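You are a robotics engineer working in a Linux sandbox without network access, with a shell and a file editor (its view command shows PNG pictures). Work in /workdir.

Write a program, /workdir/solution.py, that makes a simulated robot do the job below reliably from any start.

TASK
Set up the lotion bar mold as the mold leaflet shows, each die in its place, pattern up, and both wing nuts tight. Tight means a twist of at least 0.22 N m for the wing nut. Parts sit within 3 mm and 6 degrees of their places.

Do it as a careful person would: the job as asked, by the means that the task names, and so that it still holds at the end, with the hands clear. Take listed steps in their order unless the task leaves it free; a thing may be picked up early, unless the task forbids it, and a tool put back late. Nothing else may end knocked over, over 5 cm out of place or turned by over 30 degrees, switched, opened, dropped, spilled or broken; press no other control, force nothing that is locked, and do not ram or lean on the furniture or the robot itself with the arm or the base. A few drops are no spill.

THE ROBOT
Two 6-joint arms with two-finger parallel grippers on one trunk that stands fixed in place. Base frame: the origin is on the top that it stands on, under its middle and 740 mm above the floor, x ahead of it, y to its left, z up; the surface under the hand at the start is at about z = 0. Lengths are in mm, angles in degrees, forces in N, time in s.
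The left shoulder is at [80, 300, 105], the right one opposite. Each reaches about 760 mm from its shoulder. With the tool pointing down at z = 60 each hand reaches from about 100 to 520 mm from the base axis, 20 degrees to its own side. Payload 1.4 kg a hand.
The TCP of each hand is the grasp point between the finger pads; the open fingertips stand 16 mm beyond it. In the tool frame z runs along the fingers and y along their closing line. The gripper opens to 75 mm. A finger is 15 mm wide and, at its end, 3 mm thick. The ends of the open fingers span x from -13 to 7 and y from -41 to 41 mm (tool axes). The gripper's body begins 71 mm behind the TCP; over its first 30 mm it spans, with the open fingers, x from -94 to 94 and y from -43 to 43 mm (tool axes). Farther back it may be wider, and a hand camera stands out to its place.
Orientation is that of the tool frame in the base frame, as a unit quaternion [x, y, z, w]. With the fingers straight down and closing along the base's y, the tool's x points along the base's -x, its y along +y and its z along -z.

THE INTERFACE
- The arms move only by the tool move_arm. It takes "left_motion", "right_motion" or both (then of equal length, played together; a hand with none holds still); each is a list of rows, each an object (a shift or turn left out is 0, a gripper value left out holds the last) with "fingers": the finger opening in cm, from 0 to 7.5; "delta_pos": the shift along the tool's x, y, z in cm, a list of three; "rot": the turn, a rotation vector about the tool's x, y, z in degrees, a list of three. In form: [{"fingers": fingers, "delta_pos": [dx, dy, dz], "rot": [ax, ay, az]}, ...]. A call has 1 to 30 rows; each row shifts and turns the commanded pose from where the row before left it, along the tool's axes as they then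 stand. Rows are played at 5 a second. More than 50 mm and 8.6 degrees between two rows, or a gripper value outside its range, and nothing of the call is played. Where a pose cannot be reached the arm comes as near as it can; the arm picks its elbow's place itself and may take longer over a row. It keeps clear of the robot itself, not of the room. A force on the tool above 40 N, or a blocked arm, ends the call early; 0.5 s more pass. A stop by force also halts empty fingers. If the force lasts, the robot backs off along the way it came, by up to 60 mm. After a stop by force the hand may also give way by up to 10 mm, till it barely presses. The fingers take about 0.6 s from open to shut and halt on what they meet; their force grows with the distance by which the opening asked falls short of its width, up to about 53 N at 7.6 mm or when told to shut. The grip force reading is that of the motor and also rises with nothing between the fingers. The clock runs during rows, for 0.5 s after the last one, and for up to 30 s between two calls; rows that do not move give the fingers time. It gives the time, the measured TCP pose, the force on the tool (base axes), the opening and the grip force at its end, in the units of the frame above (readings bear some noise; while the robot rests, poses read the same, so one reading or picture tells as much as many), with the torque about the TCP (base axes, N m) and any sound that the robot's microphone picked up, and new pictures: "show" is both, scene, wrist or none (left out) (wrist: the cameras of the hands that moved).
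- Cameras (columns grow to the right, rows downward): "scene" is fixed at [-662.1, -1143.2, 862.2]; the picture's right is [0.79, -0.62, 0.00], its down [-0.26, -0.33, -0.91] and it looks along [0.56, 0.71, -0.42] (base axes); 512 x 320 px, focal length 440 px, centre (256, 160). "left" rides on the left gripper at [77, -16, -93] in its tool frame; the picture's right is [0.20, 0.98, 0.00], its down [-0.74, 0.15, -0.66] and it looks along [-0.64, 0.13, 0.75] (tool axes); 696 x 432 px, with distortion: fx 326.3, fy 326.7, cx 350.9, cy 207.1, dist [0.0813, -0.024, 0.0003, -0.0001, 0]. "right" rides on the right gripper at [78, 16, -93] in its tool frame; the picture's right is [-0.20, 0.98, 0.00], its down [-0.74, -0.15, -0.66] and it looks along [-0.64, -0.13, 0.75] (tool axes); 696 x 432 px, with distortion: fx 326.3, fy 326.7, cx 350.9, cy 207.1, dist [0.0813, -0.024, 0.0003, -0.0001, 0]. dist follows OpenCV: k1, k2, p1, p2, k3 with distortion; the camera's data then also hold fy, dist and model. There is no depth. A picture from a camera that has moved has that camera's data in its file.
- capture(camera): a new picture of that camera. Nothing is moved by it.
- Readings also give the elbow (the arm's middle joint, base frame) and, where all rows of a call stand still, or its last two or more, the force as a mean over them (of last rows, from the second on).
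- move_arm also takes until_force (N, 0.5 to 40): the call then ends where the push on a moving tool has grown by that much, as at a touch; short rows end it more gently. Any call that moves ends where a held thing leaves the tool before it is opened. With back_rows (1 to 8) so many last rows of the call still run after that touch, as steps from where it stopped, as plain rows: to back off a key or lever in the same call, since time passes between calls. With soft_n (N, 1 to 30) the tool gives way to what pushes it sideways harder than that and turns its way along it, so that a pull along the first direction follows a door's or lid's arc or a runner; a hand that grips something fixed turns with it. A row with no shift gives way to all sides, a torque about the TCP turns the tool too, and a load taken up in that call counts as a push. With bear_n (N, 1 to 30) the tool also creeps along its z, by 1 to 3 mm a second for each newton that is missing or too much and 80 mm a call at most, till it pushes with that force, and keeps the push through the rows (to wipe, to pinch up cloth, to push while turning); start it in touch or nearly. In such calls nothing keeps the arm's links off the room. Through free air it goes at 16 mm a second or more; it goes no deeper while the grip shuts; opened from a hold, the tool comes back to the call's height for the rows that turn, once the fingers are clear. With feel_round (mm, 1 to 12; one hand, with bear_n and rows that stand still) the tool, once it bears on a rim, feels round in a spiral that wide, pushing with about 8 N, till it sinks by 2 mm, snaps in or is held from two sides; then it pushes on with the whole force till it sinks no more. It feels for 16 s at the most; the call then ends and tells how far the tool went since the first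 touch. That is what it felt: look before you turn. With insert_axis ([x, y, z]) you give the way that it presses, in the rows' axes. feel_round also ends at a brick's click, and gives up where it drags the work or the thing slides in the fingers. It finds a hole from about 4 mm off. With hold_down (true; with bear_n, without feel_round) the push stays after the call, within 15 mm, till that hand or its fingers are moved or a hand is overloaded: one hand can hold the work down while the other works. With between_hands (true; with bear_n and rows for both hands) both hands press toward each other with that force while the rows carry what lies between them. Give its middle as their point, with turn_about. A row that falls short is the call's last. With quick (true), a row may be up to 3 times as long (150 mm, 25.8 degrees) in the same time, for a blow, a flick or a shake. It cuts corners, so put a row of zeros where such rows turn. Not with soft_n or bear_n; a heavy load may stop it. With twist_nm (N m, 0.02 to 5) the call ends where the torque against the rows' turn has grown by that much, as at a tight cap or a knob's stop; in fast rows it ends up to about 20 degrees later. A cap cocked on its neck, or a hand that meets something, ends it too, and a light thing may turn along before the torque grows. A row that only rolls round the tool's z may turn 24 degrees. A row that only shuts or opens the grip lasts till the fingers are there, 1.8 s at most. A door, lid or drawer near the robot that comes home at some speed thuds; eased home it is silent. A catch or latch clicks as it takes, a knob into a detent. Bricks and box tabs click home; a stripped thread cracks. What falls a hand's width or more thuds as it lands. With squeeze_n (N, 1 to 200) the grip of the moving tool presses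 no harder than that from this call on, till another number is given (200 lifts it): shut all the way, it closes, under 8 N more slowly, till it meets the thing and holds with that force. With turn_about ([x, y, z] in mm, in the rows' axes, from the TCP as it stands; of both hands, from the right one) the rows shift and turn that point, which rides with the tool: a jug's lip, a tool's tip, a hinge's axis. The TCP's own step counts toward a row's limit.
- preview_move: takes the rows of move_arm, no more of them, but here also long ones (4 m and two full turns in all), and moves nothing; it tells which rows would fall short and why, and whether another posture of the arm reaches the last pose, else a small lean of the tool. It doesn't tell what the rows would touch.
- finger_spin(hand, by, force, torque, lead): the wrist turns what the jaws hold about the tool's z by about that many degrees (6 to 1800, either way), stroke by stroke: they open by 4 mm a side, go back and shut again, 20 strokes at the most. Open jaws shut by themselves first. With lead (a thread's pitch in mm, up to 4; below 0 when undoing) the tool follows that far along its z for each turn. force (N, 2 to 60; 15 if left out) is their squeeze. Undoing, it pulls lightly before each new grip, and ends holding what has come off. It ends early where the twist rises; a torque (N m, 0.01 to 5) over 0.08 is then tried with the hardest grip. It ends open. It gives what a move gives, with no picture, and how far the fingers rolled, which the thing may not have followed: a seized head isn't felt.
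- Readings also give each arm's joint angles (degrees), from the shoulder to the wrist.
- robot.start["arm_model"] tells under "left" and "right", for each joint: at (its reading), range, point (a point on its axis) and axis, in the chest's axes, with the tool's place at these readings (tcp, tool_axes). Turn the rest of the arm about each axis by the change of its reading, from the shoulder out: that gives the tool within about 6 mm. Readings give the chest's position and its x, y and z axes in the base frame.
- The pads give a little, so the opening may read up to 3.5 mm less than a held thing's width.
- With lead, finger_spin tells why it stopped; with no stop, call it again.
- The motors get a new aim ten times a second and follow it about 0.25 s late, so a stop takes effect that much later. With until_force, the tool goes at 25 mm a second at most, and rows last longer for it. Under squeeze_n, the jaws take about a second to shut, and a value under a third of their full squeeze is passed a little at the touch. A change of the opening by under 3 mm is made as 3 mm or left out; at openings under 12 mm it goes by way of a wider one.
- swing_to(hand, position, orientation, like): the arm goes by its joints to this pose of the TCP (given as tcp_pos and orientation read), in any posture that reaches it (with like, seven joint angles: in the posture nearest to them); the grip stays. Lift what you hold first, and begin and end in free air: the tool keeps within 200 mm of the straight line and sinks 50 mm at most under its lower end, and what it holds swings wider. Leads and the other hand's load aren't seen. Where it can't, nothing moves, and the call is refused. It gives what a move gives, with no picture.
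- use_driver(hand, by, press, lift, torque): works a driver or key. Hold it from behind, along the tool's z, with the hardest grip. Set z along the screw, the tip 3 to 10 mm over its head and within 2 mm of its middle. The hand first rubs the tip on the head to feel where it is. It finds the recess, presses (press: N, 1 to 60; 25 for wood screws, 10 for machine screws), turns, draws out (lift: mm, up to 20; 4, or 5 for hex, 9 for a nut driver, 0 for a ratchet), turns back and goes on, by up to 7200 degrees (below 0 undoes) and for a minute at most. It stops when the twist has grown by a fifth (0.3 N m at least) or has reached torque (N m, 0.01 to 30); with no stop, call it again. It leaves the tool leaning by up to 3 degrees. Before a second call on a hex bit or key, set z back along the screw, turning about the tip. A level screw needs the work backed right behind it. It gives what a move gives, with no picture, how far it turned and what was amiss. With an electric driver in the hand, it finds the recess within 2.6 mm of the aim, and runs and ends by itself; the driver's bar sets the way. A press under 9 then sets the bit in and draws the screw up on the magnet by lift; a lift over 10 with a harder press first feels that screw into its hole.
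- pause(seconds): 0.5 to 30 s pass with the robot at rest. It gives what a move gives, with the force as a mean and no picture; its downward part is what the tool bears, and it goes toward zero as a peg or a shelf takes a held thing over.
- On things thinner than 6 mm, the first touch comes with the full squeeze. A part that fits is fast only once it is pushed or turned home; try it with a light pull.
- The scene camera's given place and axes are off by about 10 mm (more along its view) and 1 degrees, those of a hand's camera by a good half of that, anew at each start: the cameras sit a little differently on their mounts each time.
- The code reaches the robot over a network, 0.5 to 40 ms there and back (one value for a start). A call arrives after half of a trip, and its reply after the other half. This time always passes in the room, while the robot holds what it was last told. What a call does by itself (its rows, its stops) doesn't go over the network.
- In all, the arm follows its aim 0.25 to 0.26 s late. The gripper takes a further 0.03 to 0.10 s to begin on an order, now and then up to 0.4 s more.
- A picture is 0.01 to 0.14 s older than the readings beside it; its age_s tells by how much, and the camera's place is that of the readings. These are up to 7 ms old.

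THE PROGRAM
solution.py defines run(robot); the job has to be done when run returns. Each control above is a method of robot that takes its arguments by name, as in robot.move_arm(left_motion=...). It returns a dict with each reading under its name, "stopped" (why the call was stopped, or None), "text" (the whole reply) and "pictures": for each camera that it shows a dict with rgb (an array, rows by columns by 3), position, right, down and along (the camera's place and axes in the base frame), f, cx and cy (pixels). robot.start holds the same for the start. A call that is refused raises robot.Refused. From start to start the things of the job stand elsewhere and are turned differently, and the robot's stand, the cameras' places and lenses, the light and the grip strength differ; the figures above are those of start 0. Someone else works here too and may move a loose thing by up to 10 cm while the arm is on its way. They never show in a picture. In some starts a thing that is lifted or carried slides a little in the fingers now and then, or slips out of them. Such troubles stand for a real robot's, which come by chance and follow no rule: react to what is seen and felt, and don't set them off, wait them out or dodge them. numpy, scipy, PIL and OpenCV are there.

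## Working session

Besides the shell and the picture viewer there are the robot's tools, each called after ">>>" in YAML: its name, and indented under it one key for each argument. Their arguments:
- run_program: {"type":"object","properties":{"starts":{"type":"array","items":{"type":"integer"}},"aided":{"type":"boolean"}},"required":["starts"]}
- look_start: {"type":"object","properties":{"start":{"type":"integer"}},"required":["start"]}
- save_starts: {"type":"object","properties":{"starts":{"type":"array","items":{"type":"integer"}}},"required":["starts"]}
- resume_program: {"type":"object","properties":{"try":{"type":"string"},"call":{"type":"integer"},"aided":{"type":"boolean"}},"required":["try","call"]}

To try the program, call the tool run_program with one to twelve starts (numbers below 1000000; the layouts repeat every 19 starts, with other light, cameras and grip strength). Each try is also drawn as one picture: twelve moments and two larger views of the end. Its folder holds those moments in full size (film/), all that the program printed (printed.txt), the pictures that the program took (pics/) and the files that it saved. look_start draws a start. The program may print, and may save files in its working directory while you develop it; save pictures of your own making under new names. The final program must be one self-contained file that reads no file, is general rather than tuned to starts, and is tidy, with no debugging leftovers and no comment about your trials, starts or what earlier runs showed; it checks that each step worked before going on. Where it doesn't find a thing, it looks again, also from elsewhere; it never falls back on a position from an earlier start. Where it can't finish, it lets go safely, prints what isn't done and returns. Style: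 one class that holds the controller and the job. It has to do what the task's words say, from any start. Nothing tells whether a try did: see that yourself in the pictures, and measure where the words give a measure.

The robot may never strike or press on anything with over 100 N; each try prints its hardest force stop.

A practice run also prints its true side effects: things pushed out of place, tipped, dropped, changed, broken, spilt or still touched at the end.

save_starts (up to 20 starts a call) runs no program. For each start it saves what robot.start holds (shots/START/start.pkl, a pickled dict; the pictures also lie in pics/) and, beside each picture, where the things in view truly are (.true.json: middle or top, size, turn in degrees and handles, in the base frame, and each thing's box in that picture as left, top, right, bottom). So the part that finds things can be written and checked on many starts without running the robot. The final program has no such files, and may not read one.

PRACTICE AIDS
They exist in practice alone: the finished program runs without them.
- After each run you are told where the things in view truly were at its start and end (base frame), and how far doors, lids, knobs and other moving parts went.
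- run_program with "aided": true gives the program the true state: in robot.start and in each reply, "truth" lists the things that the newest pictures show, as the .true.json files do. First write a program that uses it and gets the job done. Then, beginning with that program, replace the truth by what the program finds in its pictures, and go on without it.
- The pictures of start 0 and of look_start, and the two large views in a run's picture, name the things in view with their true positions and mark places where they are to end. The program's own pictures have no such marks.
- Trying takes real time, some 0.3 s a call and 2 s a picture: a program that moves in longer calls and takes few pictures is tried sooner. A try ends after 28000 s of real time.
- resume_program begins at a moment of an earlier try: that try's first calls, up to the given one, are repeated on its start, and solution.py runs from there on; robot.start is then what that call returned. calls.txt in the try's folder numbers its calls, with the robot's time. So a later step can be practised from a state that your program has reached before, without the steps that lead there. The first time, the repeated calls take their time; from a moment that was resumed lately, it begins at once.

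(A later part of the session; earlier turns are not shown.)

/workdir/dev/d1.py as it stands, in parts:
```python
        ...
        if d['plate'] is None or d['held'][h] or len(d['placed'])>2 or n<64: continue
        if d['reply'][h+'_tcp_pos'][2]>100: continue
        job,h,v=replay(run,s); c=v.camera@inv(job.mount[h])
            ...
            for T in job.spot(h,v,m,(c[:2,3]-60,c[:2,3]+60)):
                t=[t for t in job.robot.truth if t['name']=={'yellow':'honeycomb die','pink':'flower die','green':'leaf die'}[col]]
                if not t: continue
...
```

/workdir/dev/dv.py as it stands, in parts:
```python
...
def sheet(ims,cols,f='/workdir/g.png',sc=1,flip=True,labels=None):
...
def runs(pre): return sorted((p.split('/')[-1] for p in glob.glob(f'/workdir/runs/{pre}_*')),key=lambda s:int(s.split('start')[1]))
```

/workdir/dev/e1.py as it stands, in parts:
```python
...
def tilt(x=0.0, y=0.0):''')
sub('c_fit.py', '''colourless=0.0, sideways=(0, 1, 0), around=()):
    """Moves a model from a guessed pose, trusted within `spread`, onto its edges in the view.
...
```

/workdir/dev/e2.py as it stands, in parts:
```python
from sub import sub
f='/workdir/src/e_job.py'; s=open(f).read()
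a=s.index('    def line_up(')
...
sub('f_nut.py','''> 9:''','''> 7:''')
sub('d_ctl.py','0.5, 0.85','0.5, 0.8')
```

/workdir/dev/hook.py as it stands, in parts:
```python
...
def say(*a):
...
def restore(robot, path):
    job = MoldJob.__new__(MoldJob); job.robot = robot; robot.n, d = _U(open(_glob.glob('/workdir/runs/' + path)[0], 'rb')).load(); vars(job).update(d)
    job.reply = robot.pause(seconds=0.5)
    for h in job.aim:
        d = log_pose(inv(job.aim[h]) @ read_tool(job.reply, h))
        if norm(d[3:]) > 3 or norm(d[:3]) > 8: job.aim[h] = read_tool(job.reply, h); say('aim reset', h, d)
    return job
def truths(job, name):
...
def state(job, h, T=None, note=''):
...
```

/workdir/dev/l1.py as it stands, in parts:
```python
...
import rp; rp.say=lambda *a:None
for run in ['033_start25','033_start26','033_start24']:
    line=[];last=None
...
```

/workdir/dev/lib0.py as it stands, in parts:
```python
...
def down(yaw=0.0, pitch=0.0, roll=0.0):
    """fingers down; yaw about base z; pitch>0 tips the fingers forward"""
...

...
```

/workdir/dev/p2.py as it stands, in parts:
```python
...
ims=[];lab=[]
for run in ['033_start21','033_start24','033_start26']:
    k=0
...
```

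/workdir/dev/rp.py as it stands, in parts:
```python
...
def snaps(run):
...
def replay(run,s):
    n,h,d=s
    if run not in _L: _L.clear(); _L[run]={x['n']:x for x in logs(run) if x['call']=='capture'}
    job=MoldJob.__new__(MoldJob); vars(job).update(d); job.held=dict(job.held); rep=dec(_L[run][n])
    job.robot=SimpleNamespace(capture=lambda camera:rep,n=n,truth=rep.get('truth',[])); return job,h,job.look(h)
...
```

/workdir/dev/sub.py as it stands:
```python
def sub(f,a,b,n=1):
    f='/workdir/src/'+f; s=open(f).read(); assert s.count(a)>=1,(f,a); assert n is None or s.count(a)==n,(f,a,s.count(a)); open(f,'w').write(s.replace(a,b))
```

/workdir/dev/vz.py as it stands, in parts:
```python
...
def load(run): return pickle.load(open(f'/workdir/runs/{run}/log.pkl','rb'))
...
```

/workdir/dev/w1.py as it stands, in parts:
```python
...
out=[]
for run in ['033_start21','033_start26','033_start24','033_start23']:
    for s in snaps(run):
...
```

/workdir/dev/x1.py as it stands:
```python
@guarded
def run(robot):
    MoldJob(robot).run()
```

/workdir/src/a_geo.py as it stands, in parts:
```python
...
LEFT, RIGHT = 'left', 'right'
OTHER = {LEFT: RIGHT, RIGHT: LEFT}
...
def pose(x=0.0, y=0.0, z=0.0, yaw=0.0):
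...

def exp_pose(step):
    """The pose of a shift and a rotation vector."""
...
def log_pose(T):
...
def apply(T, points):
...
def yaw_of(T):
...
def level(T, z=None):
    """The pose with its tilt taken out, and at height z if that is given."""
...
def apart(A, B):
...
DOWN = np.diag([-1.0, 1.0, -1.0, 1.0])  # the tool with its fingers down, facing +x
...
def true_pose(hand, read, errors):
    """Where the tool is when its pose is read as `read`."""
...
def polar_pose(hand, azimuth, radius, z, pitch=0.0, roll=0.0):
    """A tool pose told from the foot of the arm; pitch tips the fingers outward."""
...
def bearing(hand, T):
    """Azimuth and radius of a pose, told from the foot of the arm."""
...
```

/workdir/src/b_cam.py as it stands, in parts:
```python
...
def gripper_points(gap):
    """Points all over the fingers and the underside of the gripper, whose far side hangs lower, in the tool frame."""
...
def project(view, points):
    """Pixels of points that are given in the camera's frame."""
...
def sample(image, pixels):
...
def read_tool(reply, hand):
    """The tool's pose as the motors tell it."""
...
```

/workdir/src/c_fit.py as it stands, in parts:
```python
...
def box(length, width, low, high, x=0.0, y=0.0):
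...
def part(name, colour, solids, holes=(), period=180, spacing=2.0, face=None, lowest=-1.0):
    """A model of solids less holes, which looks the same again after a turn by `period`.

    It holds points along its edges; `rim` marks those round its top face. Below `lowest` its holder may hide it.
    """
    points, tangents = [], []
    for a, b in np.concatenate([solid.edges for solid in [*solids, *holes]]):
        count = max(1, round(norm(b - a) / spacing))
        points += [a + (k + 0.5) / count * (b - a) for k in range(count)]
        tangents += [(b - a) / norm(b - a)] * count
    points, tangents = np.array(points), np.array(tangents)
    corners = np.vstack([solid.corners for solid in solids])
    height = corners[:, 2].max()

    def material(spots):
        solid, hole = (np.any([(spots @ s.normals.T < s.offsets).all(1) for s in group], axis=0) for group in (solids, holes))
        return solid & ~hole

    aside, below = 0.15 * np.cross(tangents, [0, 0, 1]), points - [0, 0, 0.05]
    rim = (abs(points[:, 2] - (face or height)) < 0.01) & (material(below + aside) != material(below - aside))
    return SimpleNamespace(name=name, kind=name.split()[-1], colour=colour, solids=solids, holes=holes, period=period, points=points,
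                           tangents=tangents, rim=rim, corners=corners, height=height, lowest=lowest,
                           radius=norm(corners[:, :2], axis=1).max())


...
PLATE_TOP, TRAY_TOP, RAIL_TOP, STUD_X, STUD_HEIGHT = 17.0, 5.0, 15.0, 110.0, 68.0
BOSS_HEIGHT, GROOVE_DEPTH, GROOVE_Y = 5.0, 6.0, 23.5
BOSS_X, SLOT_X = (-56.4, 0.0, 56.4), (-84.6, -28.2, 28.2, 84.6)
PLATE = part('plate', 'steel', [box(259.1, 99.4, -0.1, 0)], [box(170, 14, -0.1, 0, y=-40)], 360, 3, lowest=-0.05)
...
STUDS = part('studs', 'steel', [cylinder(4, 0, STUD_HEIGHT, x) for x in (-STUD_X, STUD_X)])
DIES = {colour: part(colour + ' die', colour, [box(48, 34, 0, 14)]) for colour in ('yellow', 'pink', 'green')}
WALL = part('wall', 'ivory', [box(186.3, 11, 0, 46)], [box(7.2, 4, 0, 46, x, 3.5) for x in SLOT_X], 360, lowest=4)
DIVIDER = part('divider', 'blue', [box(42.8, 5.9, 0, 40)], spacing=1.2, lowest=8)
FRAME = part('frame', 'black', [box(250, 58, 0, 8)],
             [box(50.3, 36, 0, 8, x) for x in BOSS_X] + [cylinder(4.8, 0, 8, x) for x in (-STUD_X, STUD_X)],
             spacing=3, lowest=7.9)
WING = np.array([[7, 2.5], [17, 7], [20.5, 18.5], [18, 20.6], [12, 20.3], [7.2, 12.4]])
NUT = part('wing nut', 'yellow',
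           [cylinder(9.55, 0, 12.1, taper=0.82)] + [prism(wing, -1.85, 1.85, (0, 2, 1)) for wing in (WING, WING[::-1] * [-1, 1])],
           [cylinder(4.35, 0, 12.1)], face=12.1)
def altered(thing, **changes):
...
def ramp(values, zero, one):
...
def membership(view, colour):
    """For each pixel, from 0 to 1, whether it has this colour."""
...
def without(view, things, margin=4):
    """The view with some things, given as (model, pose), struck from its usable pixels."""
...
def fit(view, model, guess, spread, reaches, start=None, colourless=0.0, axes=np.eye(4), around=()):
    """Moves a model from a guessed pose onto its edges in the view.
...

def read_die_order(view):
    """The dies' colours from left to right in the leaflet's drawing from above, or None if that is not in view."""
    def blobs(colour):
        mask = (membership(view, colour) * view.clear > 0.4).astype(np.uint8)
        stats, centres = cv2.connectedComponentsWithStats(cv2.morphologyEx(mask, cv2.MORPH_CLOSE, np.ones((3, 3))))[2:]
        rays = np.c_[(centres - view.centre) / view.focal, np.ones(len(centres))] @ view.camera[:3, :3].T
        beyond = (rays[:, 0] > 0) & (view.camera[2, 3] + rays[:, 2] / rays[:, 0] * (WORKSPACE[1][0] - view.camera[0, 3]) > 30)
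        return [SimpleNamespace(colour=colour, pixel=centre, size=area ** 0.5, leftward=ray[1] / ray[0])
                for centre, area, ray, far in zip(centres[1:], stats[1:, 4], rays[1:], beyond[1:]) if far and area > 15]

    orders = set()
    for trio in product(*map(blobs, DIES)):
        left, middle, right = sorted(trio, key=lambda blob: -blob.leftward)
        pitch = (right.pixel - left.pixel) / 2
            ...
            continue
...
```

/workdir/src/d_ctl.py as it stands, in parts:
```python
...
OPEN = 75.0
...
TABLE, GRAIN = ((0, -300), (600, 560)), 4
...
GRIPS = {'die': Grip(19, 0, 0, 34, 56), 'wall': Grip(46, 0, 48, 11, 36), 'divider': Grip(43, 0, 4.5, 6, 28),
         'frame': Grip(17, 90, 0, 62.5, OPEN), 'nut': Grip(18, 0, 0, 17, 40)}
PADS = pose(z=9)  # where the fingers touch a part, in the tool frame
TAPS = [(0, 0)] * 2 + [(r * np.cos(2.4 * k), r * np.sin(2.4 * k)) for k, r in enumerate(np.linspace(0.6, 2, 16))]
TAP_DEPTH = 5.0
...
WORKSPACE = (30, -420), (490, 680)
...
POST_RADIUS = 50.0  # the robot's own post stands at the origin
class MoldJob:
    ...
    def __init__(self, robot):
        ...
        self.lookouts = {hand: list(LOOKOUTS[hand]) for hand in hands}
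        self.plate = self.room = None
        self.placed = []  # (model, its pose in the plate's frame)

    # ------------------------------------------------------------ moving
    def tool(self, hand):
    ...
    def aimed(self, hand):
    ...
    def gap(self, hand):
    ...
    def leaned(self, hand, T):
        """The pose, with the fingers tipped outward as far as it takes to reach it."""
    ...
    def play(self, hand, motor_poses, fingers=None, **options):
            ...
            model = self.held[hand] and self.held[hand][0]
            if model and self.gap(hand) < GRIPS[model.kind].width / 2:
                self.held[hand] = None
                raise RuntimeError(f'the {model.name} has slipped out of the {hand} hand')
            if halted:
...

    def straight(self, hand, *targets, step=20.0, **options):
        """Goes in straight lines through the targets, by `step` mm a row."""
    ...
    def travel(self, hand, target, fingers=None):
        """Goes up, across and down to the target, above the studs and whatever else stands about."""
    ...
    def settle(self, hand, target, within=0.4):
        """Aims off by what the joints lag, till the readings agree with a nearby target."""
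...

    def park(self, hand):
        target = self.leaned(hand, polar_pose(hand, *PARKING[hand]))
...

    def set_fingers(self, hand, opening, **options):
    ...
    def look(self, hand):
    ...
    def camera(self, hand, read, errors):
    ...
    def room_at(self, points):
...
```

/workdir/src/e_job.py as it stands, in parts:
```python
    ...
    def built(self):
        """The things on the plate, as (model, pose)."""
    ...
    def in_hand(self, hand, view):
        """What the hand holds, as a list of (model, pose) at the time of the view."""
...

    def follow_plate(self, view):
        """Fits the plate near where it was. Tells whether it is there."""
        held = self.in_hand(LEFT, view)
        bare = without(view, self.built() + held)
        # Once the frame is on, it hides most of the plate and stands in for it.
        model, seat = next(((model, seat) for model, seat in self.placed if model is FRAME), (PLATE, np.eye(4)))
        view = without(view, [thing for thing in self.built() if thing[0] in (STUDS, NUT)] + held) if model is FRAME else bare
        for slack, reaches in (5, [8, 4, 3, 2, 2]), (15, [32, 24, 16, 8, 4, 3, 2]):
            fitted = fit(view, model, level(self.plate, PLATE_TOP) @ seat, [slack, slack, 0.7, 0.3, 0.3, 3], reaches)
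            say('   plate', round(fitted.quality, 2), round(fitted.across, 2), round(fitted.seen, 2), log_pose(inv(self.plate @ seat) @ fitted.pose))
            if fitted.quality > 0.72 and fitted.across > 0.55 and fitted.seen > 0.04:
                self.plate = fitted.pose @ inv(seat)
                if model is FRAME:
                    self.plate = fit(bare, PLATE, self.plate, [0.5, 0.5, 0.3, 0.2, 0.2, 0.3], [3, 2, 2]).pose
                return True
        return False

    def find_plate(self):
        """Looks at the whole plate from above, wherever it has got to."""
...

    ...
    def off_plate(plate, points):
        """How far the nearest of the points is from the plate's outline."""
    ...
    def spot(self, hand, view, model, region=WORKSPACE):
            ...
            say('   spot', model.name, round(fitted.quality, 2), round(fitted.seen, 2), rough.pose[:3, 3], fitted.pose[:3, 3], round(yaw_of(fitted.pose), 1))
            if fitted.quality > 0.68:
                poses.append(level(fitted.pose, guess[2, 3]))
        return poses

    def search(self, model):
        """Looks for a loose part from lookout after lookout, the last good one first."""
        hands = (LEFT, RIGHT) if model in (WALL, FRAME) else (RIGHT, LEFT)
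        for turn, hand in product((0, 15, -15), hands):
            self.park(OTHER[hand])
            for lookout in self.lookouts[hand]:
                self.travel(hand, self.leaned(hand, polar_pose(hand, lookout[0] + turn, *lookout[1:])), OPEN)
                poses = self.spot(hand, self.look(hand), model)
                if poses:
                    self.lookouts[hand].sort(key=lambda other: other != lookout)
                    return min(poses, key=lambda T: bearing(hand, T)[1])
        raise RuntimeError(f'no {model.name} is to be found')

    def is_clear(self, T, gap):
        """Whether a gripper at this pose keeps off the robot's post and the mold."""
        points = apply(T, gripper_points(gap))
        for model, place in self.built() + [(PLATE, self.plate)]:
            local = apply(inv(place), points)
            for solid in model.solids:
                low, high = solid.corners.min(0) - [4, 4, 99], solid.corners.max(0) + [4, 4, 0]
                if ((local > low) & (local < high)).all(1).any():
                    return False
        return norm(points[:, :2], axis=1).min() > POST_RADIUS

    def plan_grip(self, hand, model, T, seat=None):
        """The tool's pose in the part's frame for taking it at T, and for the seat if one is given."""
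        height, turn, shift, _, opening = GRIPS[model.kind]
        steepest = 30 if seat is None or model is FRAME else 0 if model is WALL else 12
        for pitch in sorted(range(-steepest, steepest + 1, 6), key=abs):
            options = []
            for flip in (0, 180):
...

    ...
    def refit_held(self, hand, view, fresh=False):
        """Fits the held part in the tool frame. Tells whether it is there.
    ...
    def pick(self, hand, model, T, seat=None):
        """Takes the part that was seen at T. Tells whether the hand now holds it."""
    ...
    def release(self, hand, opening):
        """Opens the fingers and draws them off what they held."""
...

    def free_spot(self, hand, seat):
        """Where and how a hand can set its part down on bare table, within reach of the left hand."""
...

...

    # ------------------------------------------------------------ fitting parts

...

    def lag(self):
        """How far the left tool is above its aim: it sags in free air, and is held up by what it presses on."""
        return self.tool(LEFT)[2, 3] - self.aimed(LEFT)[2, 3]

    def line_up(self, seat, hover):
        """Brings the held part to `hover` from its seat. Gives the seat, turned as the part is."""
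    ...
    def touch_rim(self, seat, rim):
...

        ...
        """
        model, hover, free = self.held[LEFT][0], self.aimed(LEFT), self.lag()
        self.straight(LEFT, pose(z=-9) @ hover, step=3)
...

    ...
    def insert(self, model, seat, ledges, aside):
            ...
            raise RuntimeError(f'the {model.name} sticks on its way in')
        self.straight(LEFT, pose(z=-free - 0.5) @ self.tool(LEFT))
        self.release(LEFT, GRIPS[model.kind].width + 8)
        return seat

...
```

View /workdir/g.png

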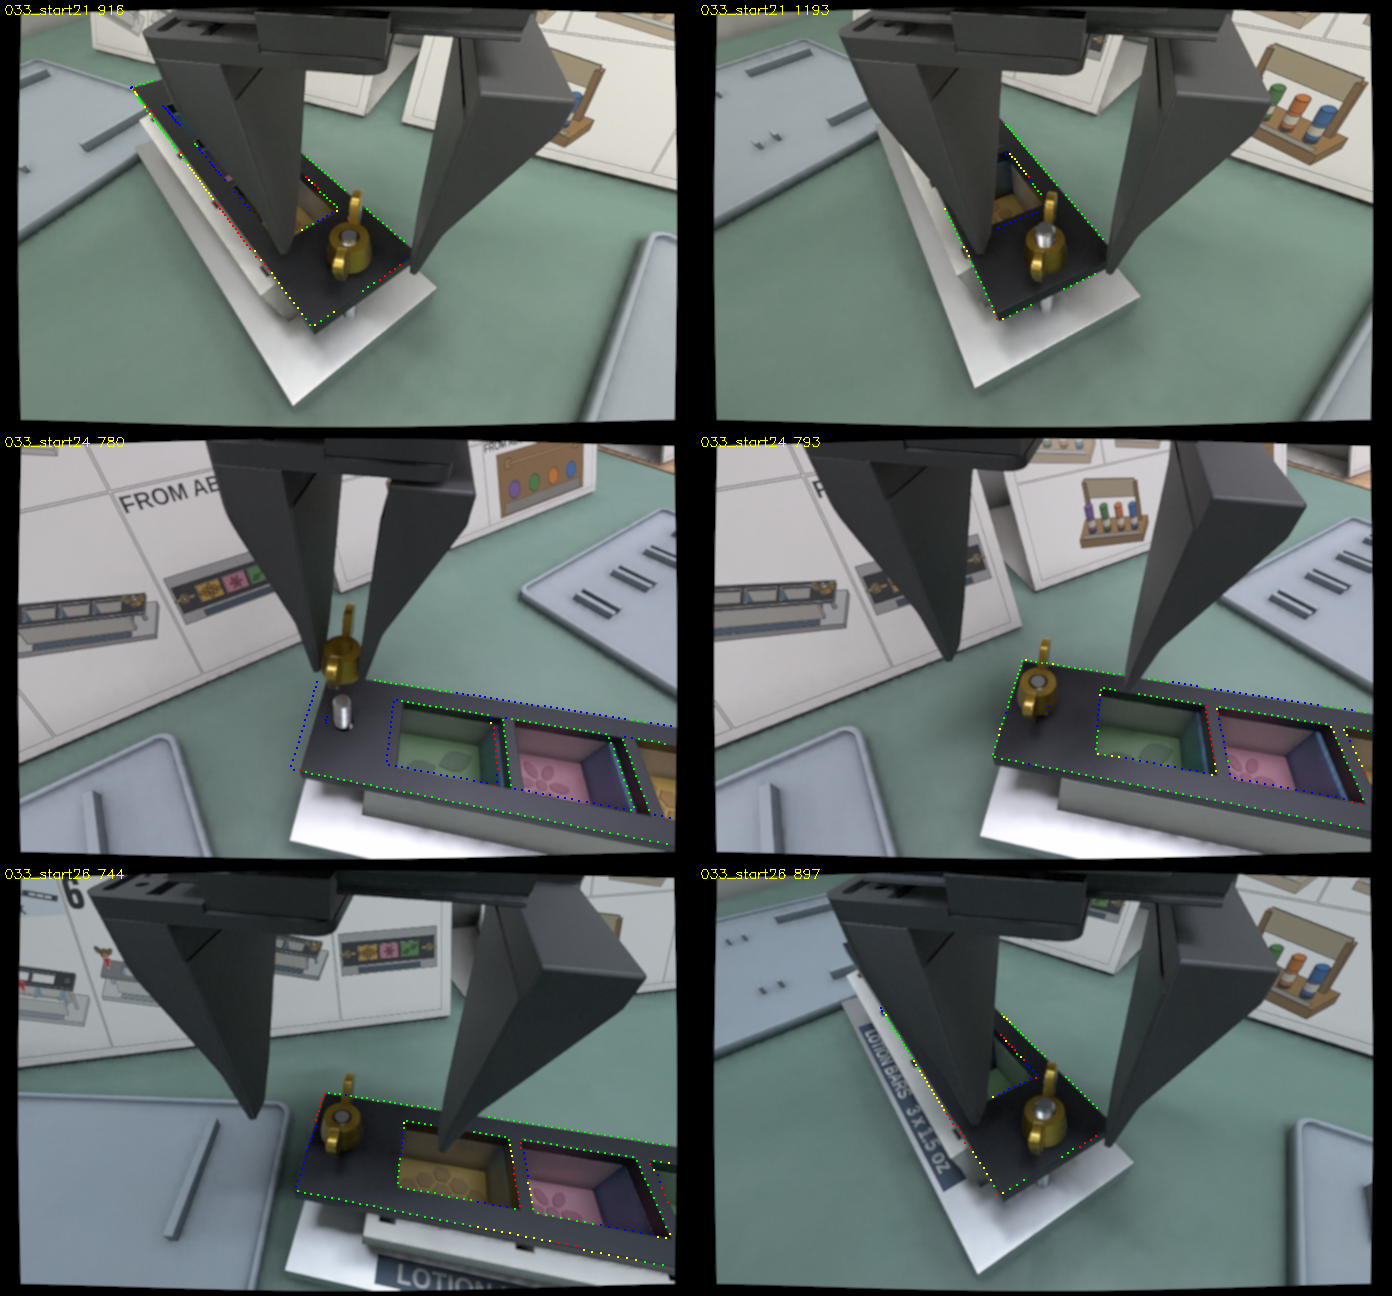

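```bash
cd /workdir/dev && cat > e3.py <<'EOF'
f='/workdir/src/e_job.py'; s=open(f).read()
a,b=s.index('    def follow_plate('),s.index('    def find_plate(')
s=s[:a]+'''    def follow_plate(self, view):
        """Fits the plate near where it was, or else the frame that hides it. Tells whether it is there."""
        held = self.in_hand(LEFT, view)
        marks = [(without(view, self.built() + held), PLATE, np.eye(4), 0)]
        for seat in [seat for model, seat in self.placed if model is FRAME]:
            marks.append((without(view, [thing for thing in self.built() if thing[0] in (STUDS, NUT)] + held), FRAME_OUTLINE, seat, 0.45))
        for (slack, reaches), (shown, model, seat, colourless) in product(((5, [8, 4]), (15, [32, 24, 16, 8, 4])), marks):
            fitted = fit(shown, model, level(self.plate, PLATE_TOP) @ seat, [slack, slack, 0.7, 0.3, 0.3, 3],
                         reaches + [3, 2, 2], colourless=colourless)
            say('   plate', round(fitted.quality, 2), round(fitted.across, 2), round(fitted.seen, 2), log_pose(inv(self.plate @ seat) @ fitted.pose), model.name)
            if fitted.quality > 0.75 and fitted.across > 0.6 and fitted.seen > 0.04:
                self.plate = fitted.pose @ inv(seat)
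                return True
        return False

'''+s[b:]
open(f,'w').write(s)
from sub import sub
sub('c_fit.py','''WING = np''','''FRAME_OUTLINE = part('frame', 'black', FRAME.solids, spacing=3, lowest=FRAME.lowest)
WING = np''')
EOF
python3 e3.py && cat > p1.py <<'EOF'
from rp import *
import rp; L=[]; rp.say=lambda *a:L.append(a)
for run in ['033_start21','033_start23','033_start24','033_start25','033_start26']:
    R=[]
    for s in snaps(run):
        n,h,d=s
        if h!=LEFT or len(d['placed'])<10: continue
        t=inv(d['plate'])@true_pose(h,read_tool(d['reply'],h),d['errors'][h])
        if abs(t[1,3])>60 or abs(t[0,3])>130: continue
        job,h,v=replay(run,s); L.clear(); P0=job.plate; ok=job.follow_plate(v); a=[x for x in L if x[0]=='   plate']
        seat=job.placed[9][1]
        fr=fit(without(v,job.in_hand(h,v)+[x for x in job.built() if x[0] in(NUT,STUDS)]),FRAME_OUTLINE,level(P0,17)@seat,[5,5,.7,.3,.3,3],[8,4,3,2,2],colourless=.45)
        x=[np.sign(t[0,3])*110,0,60]
        R.append([ok,len(a),fr.quality,fr.across,*(apply(inv(job.plate)@fr.pose@inv(seat),x)-x)[:2]])
    R=np.array(R,float); print(run,len(R),'ok',R[:,0].sum(),'tries',np.bincount(R[:,1].astype(int)),'q',np.percentile(R[:,2],[0,10,50]),'across',np.percentile(R[:,3],[0,10,50]),'diff',np.percentile(abs(R[:,4:]),[50,90],axis=0).ravel())
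EOF
python3 p1.py
```

```text
033_start21 45 ok 45.0 tries [ 0 42  3] q [0.78 0.88 0.99] across [0.47 0.77 1.  ] diff [0.55 0.37 1.75 1.26]
033_start23 64 ok 64.0 tries [ 0 55  9] q [0.85 0.96 0.99] across [0.56 0.96 1.  ] diff [0.56 0.42 1.32 1.2 ]
033_start24 45 ok 45.0 tries [ 0 45] q [0.84 0.95 0.99] across [0.83 0.86 1.  ] diff [0.68 0.44 1.11 1.27]
033_start25 50 ok 49.0 tries [ 0 47  0  0  3] q [0.04 0.85 0.99] across [0.   0.84 1.  ] diff [0.82 0.7  2.11 1.3 ]
033_start26 55 ok 51.0 tries [ 0 44  6  0  5] q [0.07 0.77 0.97] across [0.   0.36 1.  ] diff [0.86 0.89 2.92 1.73]
```

```bash
cd /workdir/dev && cat > d2.py <<'EOF'
from dv import *
D=pickle.load(open('dies.pk','rb'))
x,y=np.meshgrid(np.arange(-24,24.1,.4),np.arange(-17,17.1,.4))
R=[]
for run,n,col,tl,light,clear,T in D:
    s=np.log(light.sum(2)+.003); s=cv2.GaussianBlur(s,(0,0),1)
    gx,gy=cv2.Sobel(s,-1,1,0)/8/.4,cv2.Sobel(s,-1,0,1)/8/.4
    ok=clear>.99
    g=np.hypot(gx,gy)
    ring=((abs(x)>13)|(abs(y)>9))&(abs(x)<20)&(abs(y)<13.5)&ok
    sides=[]
    for sg in(-1,1):
        sides.append(max(np.median(abs(gx[abs(y[:,0])<5,c])) for c in np.where(abs(x[0]-sg*10.5)<1.6)[0]))
        sides.append(max(np.median(abs(gy[r,abs(x[0])<9])) for r in np.where(abs(y[:,0]-sg*6.5)<1.6)[0]))
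    R.append((col,tl>90,np.percentile(g[ring],95),*sorted(sides)))
for col in('yellow','pink','green'):
  for fl in(False,True):
    r=np.array([a[2:] for a in R if a[0]==col and a[1]==fl])
    if len(r): print(col,fl,len(r),'min',r.min(0).round(3).tolist(),'med',np.median(r,0).round(3).tolist(),'max',r.max(0).round(3).tolist())
sel=[o for o in D if o[3]>90]+[o for o in D if o[2]=='green'][::4][:7]+[o for o in D if o[2]=='pink' and o[3]<90][::7][:4]
sheet([(255*np.clip(o[4]/np.percentile(o[4],98),0,1)**.6).astype(np.uint8) for o in sel],7,sc=1.4,flip=False)
EOF
python3 d2.py
```

```text
yellow False 34 min [0.26899999380111694, 0.023000000044703484, 0.03700000047683716, 0.041999999433755875, 0.06599999964237213] med [0.33799999952316284, 0.03999999910593033, 0.06300000101327896, 0.08399999886751175, 0.11800000071525574] max [0.3970000147819519, 0.07400000095367432, 0.08699999749660492, 0.11999999731779099, 0.17299999296665192]
pink False 27 min [0.25600001215934753, 0.013000000268220901, 0.028999999165534973, 0.03999999910593033, 0.04600000008940697] med [0.33500000834465027, 0.03099999949336052, 0.04399999976158142, 0.054999999701976776, 0.07100000232458115] max [0.43799999356269836, 0.04899999871850014, 0.05900000035762787, 0.3449999988079071, 0.4970000088214874]
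pink True 3 min [0.05700000002980232, 0.4050000011920929, 0.4790000021457672, 0.7260000109672546, 1.0470000505447388] med [0.05999999865889549, 0.4449999928474426, 0.5400000214576721, 0.984000027179718, 1.0880000591278076] max [0.06599999964237213, 0.5400000214576721, 0.6240000128746033, 1.0440000295639038, 1.2130000591278076]
green False 32 min [0.37299999594688416, 0.012000000104308128, 0.017999999225139618, 0.024000000208616257, 0.02500000037252903] med [0.460999995470047, 0.02199999988079071, 0.03099999949336052, 0.039000000804662704, 0.05000000074505806] max [0.5479999780654907, 0.04699999839067459, 0.05299999937415123, 0.06700000166893005, 0.2280000001192093]
```

View /workdir/g.png

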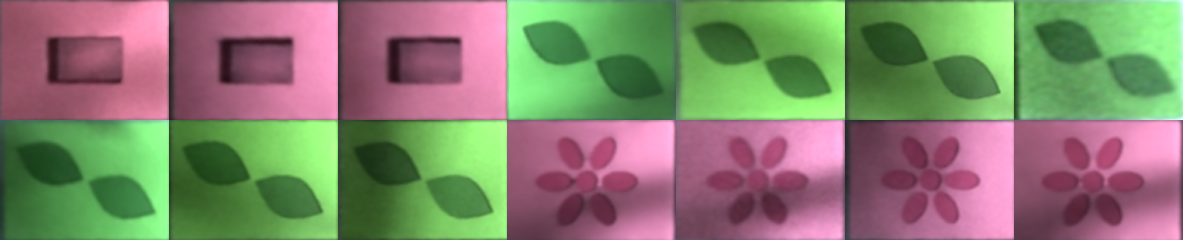

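```bash
cd /workdir/dev && cat > e4.py <<'EOF'
from sub import sub
sub('c_fit.py','''


def read_die_order(view):''','''

def shows_pocket(view, T):
    """Whether the upper face of a die at T has the four straight edges of the pocket in its underside."""
    edges = []
    for turn, half, length in zip(range(0, 360, 90), (10.5, 6.5) * 2, (5, 9) * 2):
        x, y = np.meshgrid(half + np.arange(-2.5, 2.6, 0.5), np.linspace(-length, length, 9))
        spots = apply(inv(view.camera) @ T @ pose(z=DIE_HEIGHT, yaw=turn), np.dstack([x, y, 0 * x]))
        shade = sample(view.colours[..., 2], project(view, spots))
        edges.append(np.median(abs(shade[:, 3:] - shade[:, :-3]), axis=0).max())
    say('   pocket', np.sort(edges))
    return sorted(edges)[1] > 0.2


def blobs_on_table(view, colour):
    """The places of the patches of a colour that are as large as a small part."""
    mask = cv2.morphologyEx((membership(view, colour) * view.clear > 0.7).astype(np.uint8), cv2.MORPH_CLOSE, np.ones((5, 5)))
    stats, centres = cv2.connectedComponentsWithStats(mask)[2:]
    rays = np.c_[(centres - view.centre) / view.focal, np.ones(len(centres))] @ view.camera[:3, :3].T
    depths = (TRAY_TOP - view.camera[2, 3]) / np.minimum(rays[:, 2], -0.01)
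    places, areas = view.camera[:2, 3] + depths[:, None] * rays[:, :2], stats[:, 4] * depths ** 2 / view.focal.prod()
    return [pose(*place) for place, area in zip(places[1:], areas[1:])
            if 120 < area < 4000 and (place > WORKSPACE[0]).all() and (place < WORKSPACE[1]).all()]


def locate(views, model, place):
    """The pose of a small part that lies anyhow near a place, or None.

    Random poses are bred till one fills the patches of its colour in all views; then its edges are fitted.
    """
    random, count = np.random.default_rng(0), 4000
    points = 0.96 * (model.points[random.permutation(len(model.points))[:64]] - model.middle)
    images = [cv2.GaussianBlur(membership(view, model.colour) * view.clear + 0.55 * (1 - view.clear), (0, 0), 1) for view in views]
    turns, middles = Rotation.random(count, random), place[:3, 3] + random.uniform([-40, -40, 0], [40, 40, 70], (count, 3))
    for spread in np.geomspace(12, 0.4, 20):
        bodies = middles[:, None] + points @ turns.as_matrix().transpose(0, 2, 1)
        score = ramp(bodies[..., 2].min(1), -8, -3)
        for view, image in zip(views, images):
            pixels = project(view, apply(inv(view.camera), bodies))
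            spots = pixels - pixels.mean(1, keepdims=True)
            score = score * sample(image, pixels).mean(1) ** 3 * abs(np.linalg.det(spots.transpose(0, 2, 1) @ spots)) ** 0.5
        parents = np.repeat(np.argsort(-score)[:count // 20], 20)
        noise = random.normal(size=(count, 6)) * random.random((count, 1)) * spread
        noise[0] = 0
        turns, middles = Rotation.from_rotvec(3 * noise[:, 3:], degrees=True) * turns[parents], middles[parents] + noise[:, :3]
    rough = exp_pose([*middles[0], *turns[0].as_rotvec(degrees=True)])
    results = []
    for T in [rough @ tilt(y=turn) @ pose(*-model.middle) for turn in ((0, 90) if model is DIVIDER else (0,))]:
        for reaches in [6, 4], [4, 3], [3, 2]:
            fits = [fit(view, altered(model, lowest=-1), T, [1.5, 1.5, 1.5, 4, 4, 4], reaches, colourless=0.3) for view in views]
            total = sum(fitted.information for fitted in fits) + 0.05 * np.eye(6)
            T = T @ exp_pose(np.linalg.solve(total, sum(fitted.information @ log_pose(inv(T) @ fitted.pose) for fitted in fits)))
        results.append((sum(fitted.hits for fitted in fits) / max(60, sum(fitted.usable for fitted in fits)), T))
    say('   locate', [round(result[0], 2) for result in results], middles[0], rough[2, :3])
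    quality, T = max(results, key=lambda result: result[0])
    return T if quality > 0.6 else None


def read_die_order(view):''')
sub('c_fit.py','''[box(48, 34, 0, 14)]''','''[box(48, 34, 0, DIE_HEIGHT)]''')
sub('c_fit.py','''BOSS_HEIGHT, GROOVE_DEPTH, GROOVE_Y = 5.0, 6.0, 23.5''','''DIE_HEIGHT, BOSS_HEIGHT, GROOVE_DEPTH, GROOVE_Y = 14.0, 5.0, 6.0, 23.5''')
sub('c_fit.py','''height=height, lowest=lowest,
''','''height=height, lowest=lowest, middle=np.array([0, 0, height / 2]),
''')
sub('d_ctl.py','''TAPS = [''','''# How a part that has fallen can be handled: the lines across which it can be gripped, as (axis, height, width),
# and the ways it can lie, as (what points up, turns still needed, degrees by which it may be let go too early).
X, Y, Z = np.eye(3)
HANDLES = {'die': [(X, 7, 48), (Y, 7, 34), (Z, 7, 14)], 'divider': [(X, 20, 42.8), (Z, 20, 40), (Y, 20, 6)],
           'nut': [(X, 17, 41), (Y, 7, 17)]}
RESTS = {'die': [(Z, 0, 40), (Y, 1, 12), (-Y, 1, 12), (X, 1, 9), (-X, 1, 9), (-Z, 2, 0)],
         'divider': [(Z, 0, 4), (-Z, 0, 4), (Y, 1, 40), (-Y, 1, 40), (X, 1, 0), (-X, 1, 0)],
         'nut': [(Z, 0, 26), (np.array([0, 0.93, -0.37]), 1, 0), (np.array([0, -0.93, -0.37]), 1, 0)]}
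TAPS = [''')
sub('d_ctl.py','''            if model and self.gap(hand) < GRIPS[model.kind].width / 2:
                self.held[hand] = None
''','''            if model and self.gap(hand) < 2:
                self.held[hand], self.lost = None, self.tool(hand)
''')
sub('d_ctl.py','''        self.plate = self.room = None
''','''        self.plate = self.room = None
        self.lost = None  # near here a part may lie astray
''')
f='/workdir/src/e_job.py'; s=open(f).read()
a,b=s.index('    def search('),s.index('    def plan_grip(')
s=s[:a]+'''    def search(self, model):
        """Looks for a loose part from lookout after lookout, the last good one first. None if it only lies astray."""
        for turn in 0, 15, -15:
            for hand in (LEFT, RIGHT) if model in (WALL, FRAME) else (RIGHT, LEFT):
                self.park(OTHER[hand])
                for lookout in self.lookouts[hand]:
                    self.travel(hand, self.leaned(hand, polar_pose(hand, lookout[0] + turn, *lookout[1:])), OPEN)
                    view = self.look(hand)
                    poses = self.spot(hand, view, model)
                    if poses:
                        self.lookouts[hand].sort(key=lambda other: other != lookout)
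                        return min(poses, key=lambda T: bearing(hand, T)[1])
                    if model.kind in RESTS and self.lost is None:
                        self.lost = next(iter(blobs_on_table(self.sift(hand, view, model)[0], model.colour)), None)
            if self.lost is not None:
                return None
        raise RuntimeError(f'no {model.name} is to be found')

    def is_clear(self, T, gap, margin=4, others=()):
        """Whether a gripper at this pose keeps off the robot's post, the mold and other things."""
        points = apply(T, gripper_points(gap))
        for model, place in self.built() + [(PLATE, self.plate), *others]:
            local = apply(inv(place), points)
            for solid in model.solids:
                low, high = solid.corners.min(0) - [margin, margin, 99], solid.corners.max(0) + [margin, margin, margin / 4]
                if ((local > low) & (local < high)).all(1).any():
                    return False
        return norm(points[:, :2], axis=1).min() > POST_RADIUS

'''+s[b:]
a,b=s.index('    def free_spot('),s.index('    # ------------------------------------------------------------ fitting parts')
s=s[:a]+'''    def free_spot(self, hand, rest, handy):
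        """A pose on bare table, lying as `rest` does, at which a hand can set its part down and which is `handy`."""
        model, grip = self.held[hand][0], inv(self.held[hand][1])
        spine = [[x, 0, 0] for x in np.linspace(-1, 1, 7) * max(model.radius - 35, 0)]
        options = []
        for x, y, turn in product(range(120, 440, 15), range(-100, 121 if hand == RIGHT else 500, 15), (0, 20, -20, 40, -40, 70, -70, 100, -100)):
            T = pose(x, y, 0, bearing(hand, pose(x, y))[0] + turn - yaw_of(rest @ grip @ DOWN)) @ rest
            points = apply(T, spine)
            room = min(self.room_at(points).min(), self.off_plate(self.plate, points), 60)
            reach = max(bearing(side, T)[1] for side in (LEFT, hand))
            if room > 32 and reach < 400 and bearing(LEFT, T)[1] > 210:
                options.append((max(reach - 360, 0) / 4 + max(210 - np.hypot(x, y), 0) / 2.5 + reach / 100 + abs(turn) / 20 - room, T))
        options.sort(key=lambda option: option[0])
        # The plate's pose is known in the left arm's terms, so the right hand keeps wider of it.
        for margin, (_, T) in product((28, 16, 6) if hand == RIGHT else (6,), options):
            if (self.reaches(hand, T @ grip, 4) and self.is_over_bare_table(T @ grip)
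                    and self.is_clear(T @ grip, OPEN, margin) and handy(T)):
                return T
        raise RuntimeError(f'there is no room to set the {model.name} down')

    def is_over_bare_table(self, T):
        """Whether the gripper's body at this pose is above the table, and low only where that is bare."""
        points = gripper_points(OPEN)
        body = apply(T, points[points[:, 2] < -40])
        low = body[body[:, 2] < 35]
        return not len(low) or low[:, 2].min() > 2 and self.room_at(low).min() > 0

    def set_down(self, hand, rest=np.eye(4), handy=lambda T: True):
        """Sets a hand's part down on bare table, and tells where."""
        model = self.held[hand][0]
        for _ in range(5):
            T = self.free_spot(hand, rest, handy)
            self.travel(hand, self.leaned(hand, pose(z=55) @ T @ inv(self.held[hand][1])))
            view = self.look(hand)
            self.refit_held(hand, view)
            view = without(view, self.in_hand(hand, view) + self.built())
            footprint = np.array(list(product(*np.linspace(-1, 1, 9) * (abs(model.corners[:, :2]).max(0)[:, None] + 8), [0])))
            pixels = project(view, apply(inv(view.camera) @ level(T, 0), footprint))
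            say('   footprint', (sample(view.clear, pixels) > 0.99).sum(), sample((1 - membership(view, 'table')) * view.clear, pixels).sum())
            hover = pose(z=6) @ T @ inv(self.held[hand][1])
            if (sample((1 - membership(view, 'table')) * view.clear, pixels).sum() < 8
                    and self.straight(hand, hover, step=10) and self.tool(hand)[2, 3] < hover[2, 3] + 5):
                self.settle(hand, hover, 0.7)
                free = self.lag(hand)
                self.straight(hand, pose(z=-10) @ self.aimed(hand), step=2.5)
                state(self, hand, pose(z=-6) @ hover, 'set down')
                self.ease_off(hand, free)
                self.release(hand, min(self.gap(hand) + 22, OPEN))
                return T
            cv2.circle(self.room, ((T[:2, 3] - TABLE[0]) / GRAIN).astype(int).tolist(), 12, 0, -1)
        raise RuntimeError(f'the {model.name} cannot be set down')

    def fetch(self, model, seat):
        """Gets a part into the left hand."""
        def handy(T):
            return self.plan_grip(LEFT, model, T, seat) is not None

        for _ in range(8):
            T = self.recover(model)
            if T is None and (T := self.search(model)) is None:
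                continue
            if not handy(T) or bearing(LEFT, T)[1] > 400 and model not in (WALL, FRAME):
                hands = [hand for hand in (RIGHT, LEFT) if self.plan_grip(hand, model, T) is not None]
                if not hands:
                    raise RuntimeError(f'the {model.name} lies where no hand can grip it')
                if not self.pick(hands[0], model, T):
                    self.lost = T
                    continue
                T = self.set_down(hands[0], handy=handy)
            if self.pick(LEFT, model, T, seat):
                self.lost = None
                return
            self.lost = T
        raise RuntimeError(f'the {model.name} cannot be picked up')

    # ------------------------------------------------------------ parts that have fallen

    def sift(self, hand, view, model):
        """The view without the parts of a model's colour that stand as they should, and the loose ones among those."""
        loose = [(other, T) for other in (DIVIDER, NUT, *DIES.values()) if other.colour == model.colour
                 for T in self.spot(hand, view, other)]
        return without(view, [thing for thing in self.built() + loose if thing[0].colour == model.colour], 2), loose

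    def view_from_above(self, hand, place, height, roll=0):
        azimuth, radius = bearing(hand, place)
        self.travel(hand, self.leaned(hand, polar_pose(hand, azimuth, max(radius - height / 5, 160), height, 0, roll)), OPEN)
        return self.look(hand)

    @staticmethod
    def rest_of(model, T):
        """The way of lying that is nearest to this pose."""
        return max(RESTS[model.kind], key=lambda rest: rest[0] @ T[2, :3])

    def find_stray(self, model, place):
        """Looks round a place for a part that lies astray. Gives the hand that saw it, its pose and what stands by."""
        hand = LEFT if bearing(LEFT, place)[1] < 410 or bearing(RIGHT, place)[1] > 410 else RIGHT
        self.park(OTHER[hand])
        blobs = []
        for roll in 0, 70, -70:
            blobs = blobs or blobs_on_table(self.sift(hand, self.view_from_above(hand, place, 170, roll), model)[0], model.colour)
        if not blobs:
            return None
        place = level(min(blobs, key=lambda blob: apart(blob, place)), 0)
        views, others = zip(*(self.sift(hand, self.view_from_above(hand, place, 120, roll), model) for roll in (-75, 0, 75)))
        T = locate(views, model, place)
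        if T is None:
            return None
        if model.kind == 'die' and abs(T[2, 2]) > 0.6:
            over = pose(z=DIE_HEIGHT) @ tilt(x=180)
            T = T if T[2, 2] > 0 else T @ over
            T = T @ over if any([shows_pocket(view, T) for view in views]) else T
        return hand, T, sum(others, [])

    def tumbles(self, hand, model, T, others=()):
        """Ways to grip a part at T and to lay it down again, the best first.

        Each is (turns still needed, grip, width, how it will lie). To turn it, the tool comes in tipped one way
        about the line of the grip, and leaves it tipped the other way.
        """
        now, options = self.rest_of(model, T), []
        corners = apply(T, model.corners)
        for (axis, height, width), sign, rest, pitch in product(HANDLES[model.kind], (1, -1), RESTS[model.kind], (0, 14, -14, 28, -28, 36, 41, -41)):
            across, (up, turns, early) = T[:3, :3] @ axis * sign, rest
            if abs(across[2]) > 0.6 or abs(axis @ up) > 0.1 or turns >= now[1] and rest is not now:
                continue
            side = np.cross(across, -Z) / norm(across[:2])
            grip = np.eye(4)
            grip[:3, :3] = np.c_[side, across, np.cross(side, across)] @ tilt(y=-pitch)[:3, :3]
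            spot = apply(T, height * Z + up * (rest is not now and model is not NUT) * abs((model.corners - model.middle) @ up).max() / 2)
            grip[:3, 3] = spot - 11 * grip[:3, 2]
            lowest = apply(grip, gripper_points(width))[:, 2].min()
            depth = max(corners[:, 2].min() + 0.5, spot[2] - 7)
            # It is let go early by as much as brings the tool back toward upright.
            lean = np.degrees(np.arctan2(*(up @ T[:3, :3].T @ grip[:3, [0, 2]] * [1, -1])))
            early = np.clip(lean, -early, early) * (abs(lean) > 30)
            lie = np.eye(4)
            lie[:3, :3] = (DOWN @ tilt(y=lean - early))[:3, :3] @ grip[:3, :3].T @ T[:3, :3]
            lie[:3, 3] = -lie[:3, :3] @ model.middle * [1, 1, 0] - (model.corners @ lie[2, :3]).min() * Z
            for rise in np.arange(depth, max(corners[:, 2].max() - 5, depth + 1), 4) - lowest:
                target = pose(z=rise) @ grip
                if (self.reaches(hand, target, 4) and self.is_over_bare_table(target)
                        and apply(lie @ inv(T) @ target, gripper_points(OPEN))[:, 2].min() > 0
                        and self.is_clear(target, width + 12, 1.5, others)):
                    cost = max(abs(pitch), abs(lean - early)) + 60 * abs(across[2]) + 2 * (rise + lowest - depth) + abs(early) / 3
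                    options.append((turns, cost, inv(T) @ target, width, lie))
                    break
        return [(turns, *rest) for turns, _, *rest in sorted(options, key=lambda option: option[:2])]

    def grab(self, hand, model, T, grip, width):
        """Takes a part that lies anyhow, with the fingertips down on what it lies on. Tells whether it is held."""
        target = T @ grip
        self.travel(hand, self.leaned(hand, pose(z=45) @ target), min(width + 14, OPEN))
        self.straight(hand, pose(z=16) @ target, step=10)
        self.settle(hand, pose(z=16) @ target, 0.7)
        free = self.lag(hand)
        self.straight(hand, pose(z=-18.5) @ self.aimed(hand), step=3)
        state(self, hand, target, 'at stray')
        self.straight(hand, pose(z=max(self.lag(hand) - free - 1, 0)) @ self.aimed(hand))
        self.set_fingers(hand, 0)
        state(self, hand, target, 'grabbed')
        if abs(self.gap(hand) - width) > 3.5:
            self.release(hand, min(width + 14, OPEN))
            return False
        self.held[hand] = model, inv(pose(z=max(target[2, 3] - self.tool(hand)[2, 3], 0)) @ self.tool(hand)) @ T
        self.straight(hand, pose(z=45) @ self.aimed(hand), step=6)
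        self.refit_held(hand, self.look(hand), fresh=True)
        return True

    def recover(self, model):
        """Picks up the part that lies astray, if any, and turns it over till it stands on the table. Gives its pose."""
        place, self.lost = self.lost, None
        for _ in range(7 if place is not None and model.kind in RESTS else 0):
            stray = self.find_stray(model, place)
            if stray is None:
                break
            hand, T, others = stray
            say('STRAY', self.robot.n, hand, apply(T, model.middle), T[2, :3], truths(self, model.kind))
            # Which face of a die on its side has the pattern is known only from how it was laid down.
            if model.kind == 'die' and abs(T[2, 2]) <= 0.6 and T[:3, 2] @ place[:3, 2] < 0:
                T = T @ pose(z=DIE_HEIGHT) @ tilt(x=180)
            place = T
            for turns, grip, width, lie in self.tumbles(hand, model, T, others)[:1]:
                say('  tumble', turns, (T @ grip)[2, :3], (lie @ grip)[2, :3], lie[2, :3], width)
                if self.grab(hand, model, T, grip, width):
                    place = self.set_down(hand, lie, lambda T: self.is_nearer(model, T, turns))
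                    if not turns:
                        return level(place, 0)
        return None

    def is_nearer(self, model, T, turns):
        """Whether the left hand can go on with a part that is laid down at T."""
        if not turns:
            return self.plan_grip(LEFT, model, level(T, 0)) is not None
        up = T[:3, :3] @ self.rest_of(model, T)[0]
        fallen = pose(*T[:3, 3]) @ exp_pose([0, 0, 0, *np.degrees(np.cross(up, Z))]) @ pose(*-T[:3, 3]) @ T
        fallen[2, 3] -= apply(fallen, model.corners)[:, 2].min()
        return any(option[0] < turns for option in self.tumbles(LEFT, model, fallen))

'''+s[b:]
open(f,'w').write(s)
sub('e_job.py','''    def lag(self):
        """How far the left tool is above its aim: it sags in free air, and is held up by what it presses on."""
        return self.tool(LEFT)[2, 3] - self.aimed(LEFT)[2, 3]

''','')
sub('e_job.py','self.lag()','self.lag(LEFT)',None)
sub('e_job.py','''        self.straight(LEFT, pose(z=-free - 0.5) @ self.tool(LEFT))
''','''        self.ease_off(LEFT, free)
''')
sub('d_ctl.py','''    def park(self''','''    def lag(self, hand):
        """How far the tool is above its aim: it sags in free air, and is held up by what it presses on."""
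        return self.tool(hand)[2, 3] - self.aimed(hand)[2, 3]

    def ease_off(self, hand, free):
        """Stops pressing down; `free` is the lag in free air."""
        self.straight(hand, pose(z=max(self.lag(hand) - free - 0.5, 0)) @ self.aimed(hand))

    def park(self''')
sub('e_job.py','''        self.straight(hand, pose(z=max(self.lag(hand) - free - 1, 0)) @ self.aimed(hand))
''','''        self.ease_off(hand, free)
''')
sub('e_job.py','''            if fitted.quality > 0.68:
                poses''','''            if fitted.quality > 0.68 and not (model.kind == 'die' and shows_pocket(view, fitted.pose)):
                poses''')
sub('hook.py'.replace('hook.py','../dev/hook.py'),'''vars(job).update(d)
''','''job.lost = None; vars(job).update(d)
''')
sub('../dev/rp.py','''job.held=dict(job.held);''','''job.held=dict(job.held); job.lost=None;''')
EOF
python3 e4.py && cd .. && ./build.sh dev/x1.py && cd dev && cat > d3.py <<'EOF'
from rp import *
import rp; L=[]; rp.say=lambda *a:L.append(a)
R={}
for run in runs('033'):
    for s in snaps(run):
        n,h,d=s
        if d['plate'] is None or d['held'][h] or len(d['placed'])>2 or n<64: continue
        if run[-2:] not in('22','24','27') : continue
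        job,h,v=replay(run,s)
        for col,m in DIES.items():
            if any(p is m for p,_ in job.placed): continue
            L.clear(); job.spot(h,v,m)
            t=[t for t in job.robot.truth if t['name']=={'yellow':'honeycomb die','pink':'flower die','green':'leaf die'}[col]]
            for a in L:
                if a[0]=='   pocket' and t: R.setdefault((col,t[0]['tilt']>90,d['reply'][h+'_tcp_pos'][2]>100),[]).append(a[1][1])
for k,r in sorted(R.items()): print(k,len(r),np.percentile(r,[0,50,100]))
EOF
python3 d3.py
```

```text
('green', False, False) 15 [0.01 0.03 0.06]
('green', False, True) 13 [0.01 0.02 0.03]
('pink', False, False) 7 [0.07 0.09 0.17]
('pink', False, True) 6 [0.1  0.13 0.16]
('pink', True, False) 3 [0.67 0.76 0.85]
('pink', True, True) 1 [0.3 0.3 0.3]
('yellow', False, False) 9 [0.07 0.11 0.15]
('yellow', False, True) 4 [0.07 0.08 0.1 ]
```

```bash
cd /workdir/dev && cat > e5.py <<'EOF'
f='/workdir/src/c_fit.py'; s=open(f).read()
a,b=s.index('def shows_pocket('),s.index('def blobs_on_table(')
s=s[:a]+'''def shows_pocket(view, T):
    """Whether the upper face of a die at T is its underside, which is plain but for a pocket."""
    x, y = np.meshgrid(np.arange(-20, 20.1, 0.5), np.arange(-13.5, 13.6, 0.5))
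    pixels = project(view, apply(inv(view.camera) @ T @ pose(z=DIE_HEIGHT), np.dstack([x, y, 0 * x])))
    edges = np.hypot(*np.gradient(sample(view.colours[..., 2], pixels))) * (sample(view.clear, pixels) > 0.99)
    outside = np.maximum(abs(x) - 10.5, abs(y) - 6.5)
    rim, around = np.percentile(cv2.dilate(edges, np.ones((7, 7)))[outside == 0], 25), np.percentile(edges[outside > 3], 95)
    say('   pocket', [0, rim / (around + 0.005)])
    return rim > 1.6 * (around + 0.005)


'''+s[b:]
open(f,'w').write(s)
EOF
python3 e5.py; sed -i "s/('22','24','27')/('22','24','27','21','25')/" d3.py; python3 d3.py
```

```text
('green', False, False) 24 [0.03 0.14 0.21]
('green', False, True) 26 [0.02 0.1  0.19]
('pink', False, False) 13 [0.   0.86 1.29]
('pink', False, True) 10 [0.63 1.   1.08]
('pink', True, False) 3 [6.51 8.53 8.64]
('pink', True, True) 1 [5.61 5.61 5.61]
('yellow', False, False) 14 [0.31 0.39 0.51]
('yellow', False, True) 7 [0.5  0.57 0.68]
```

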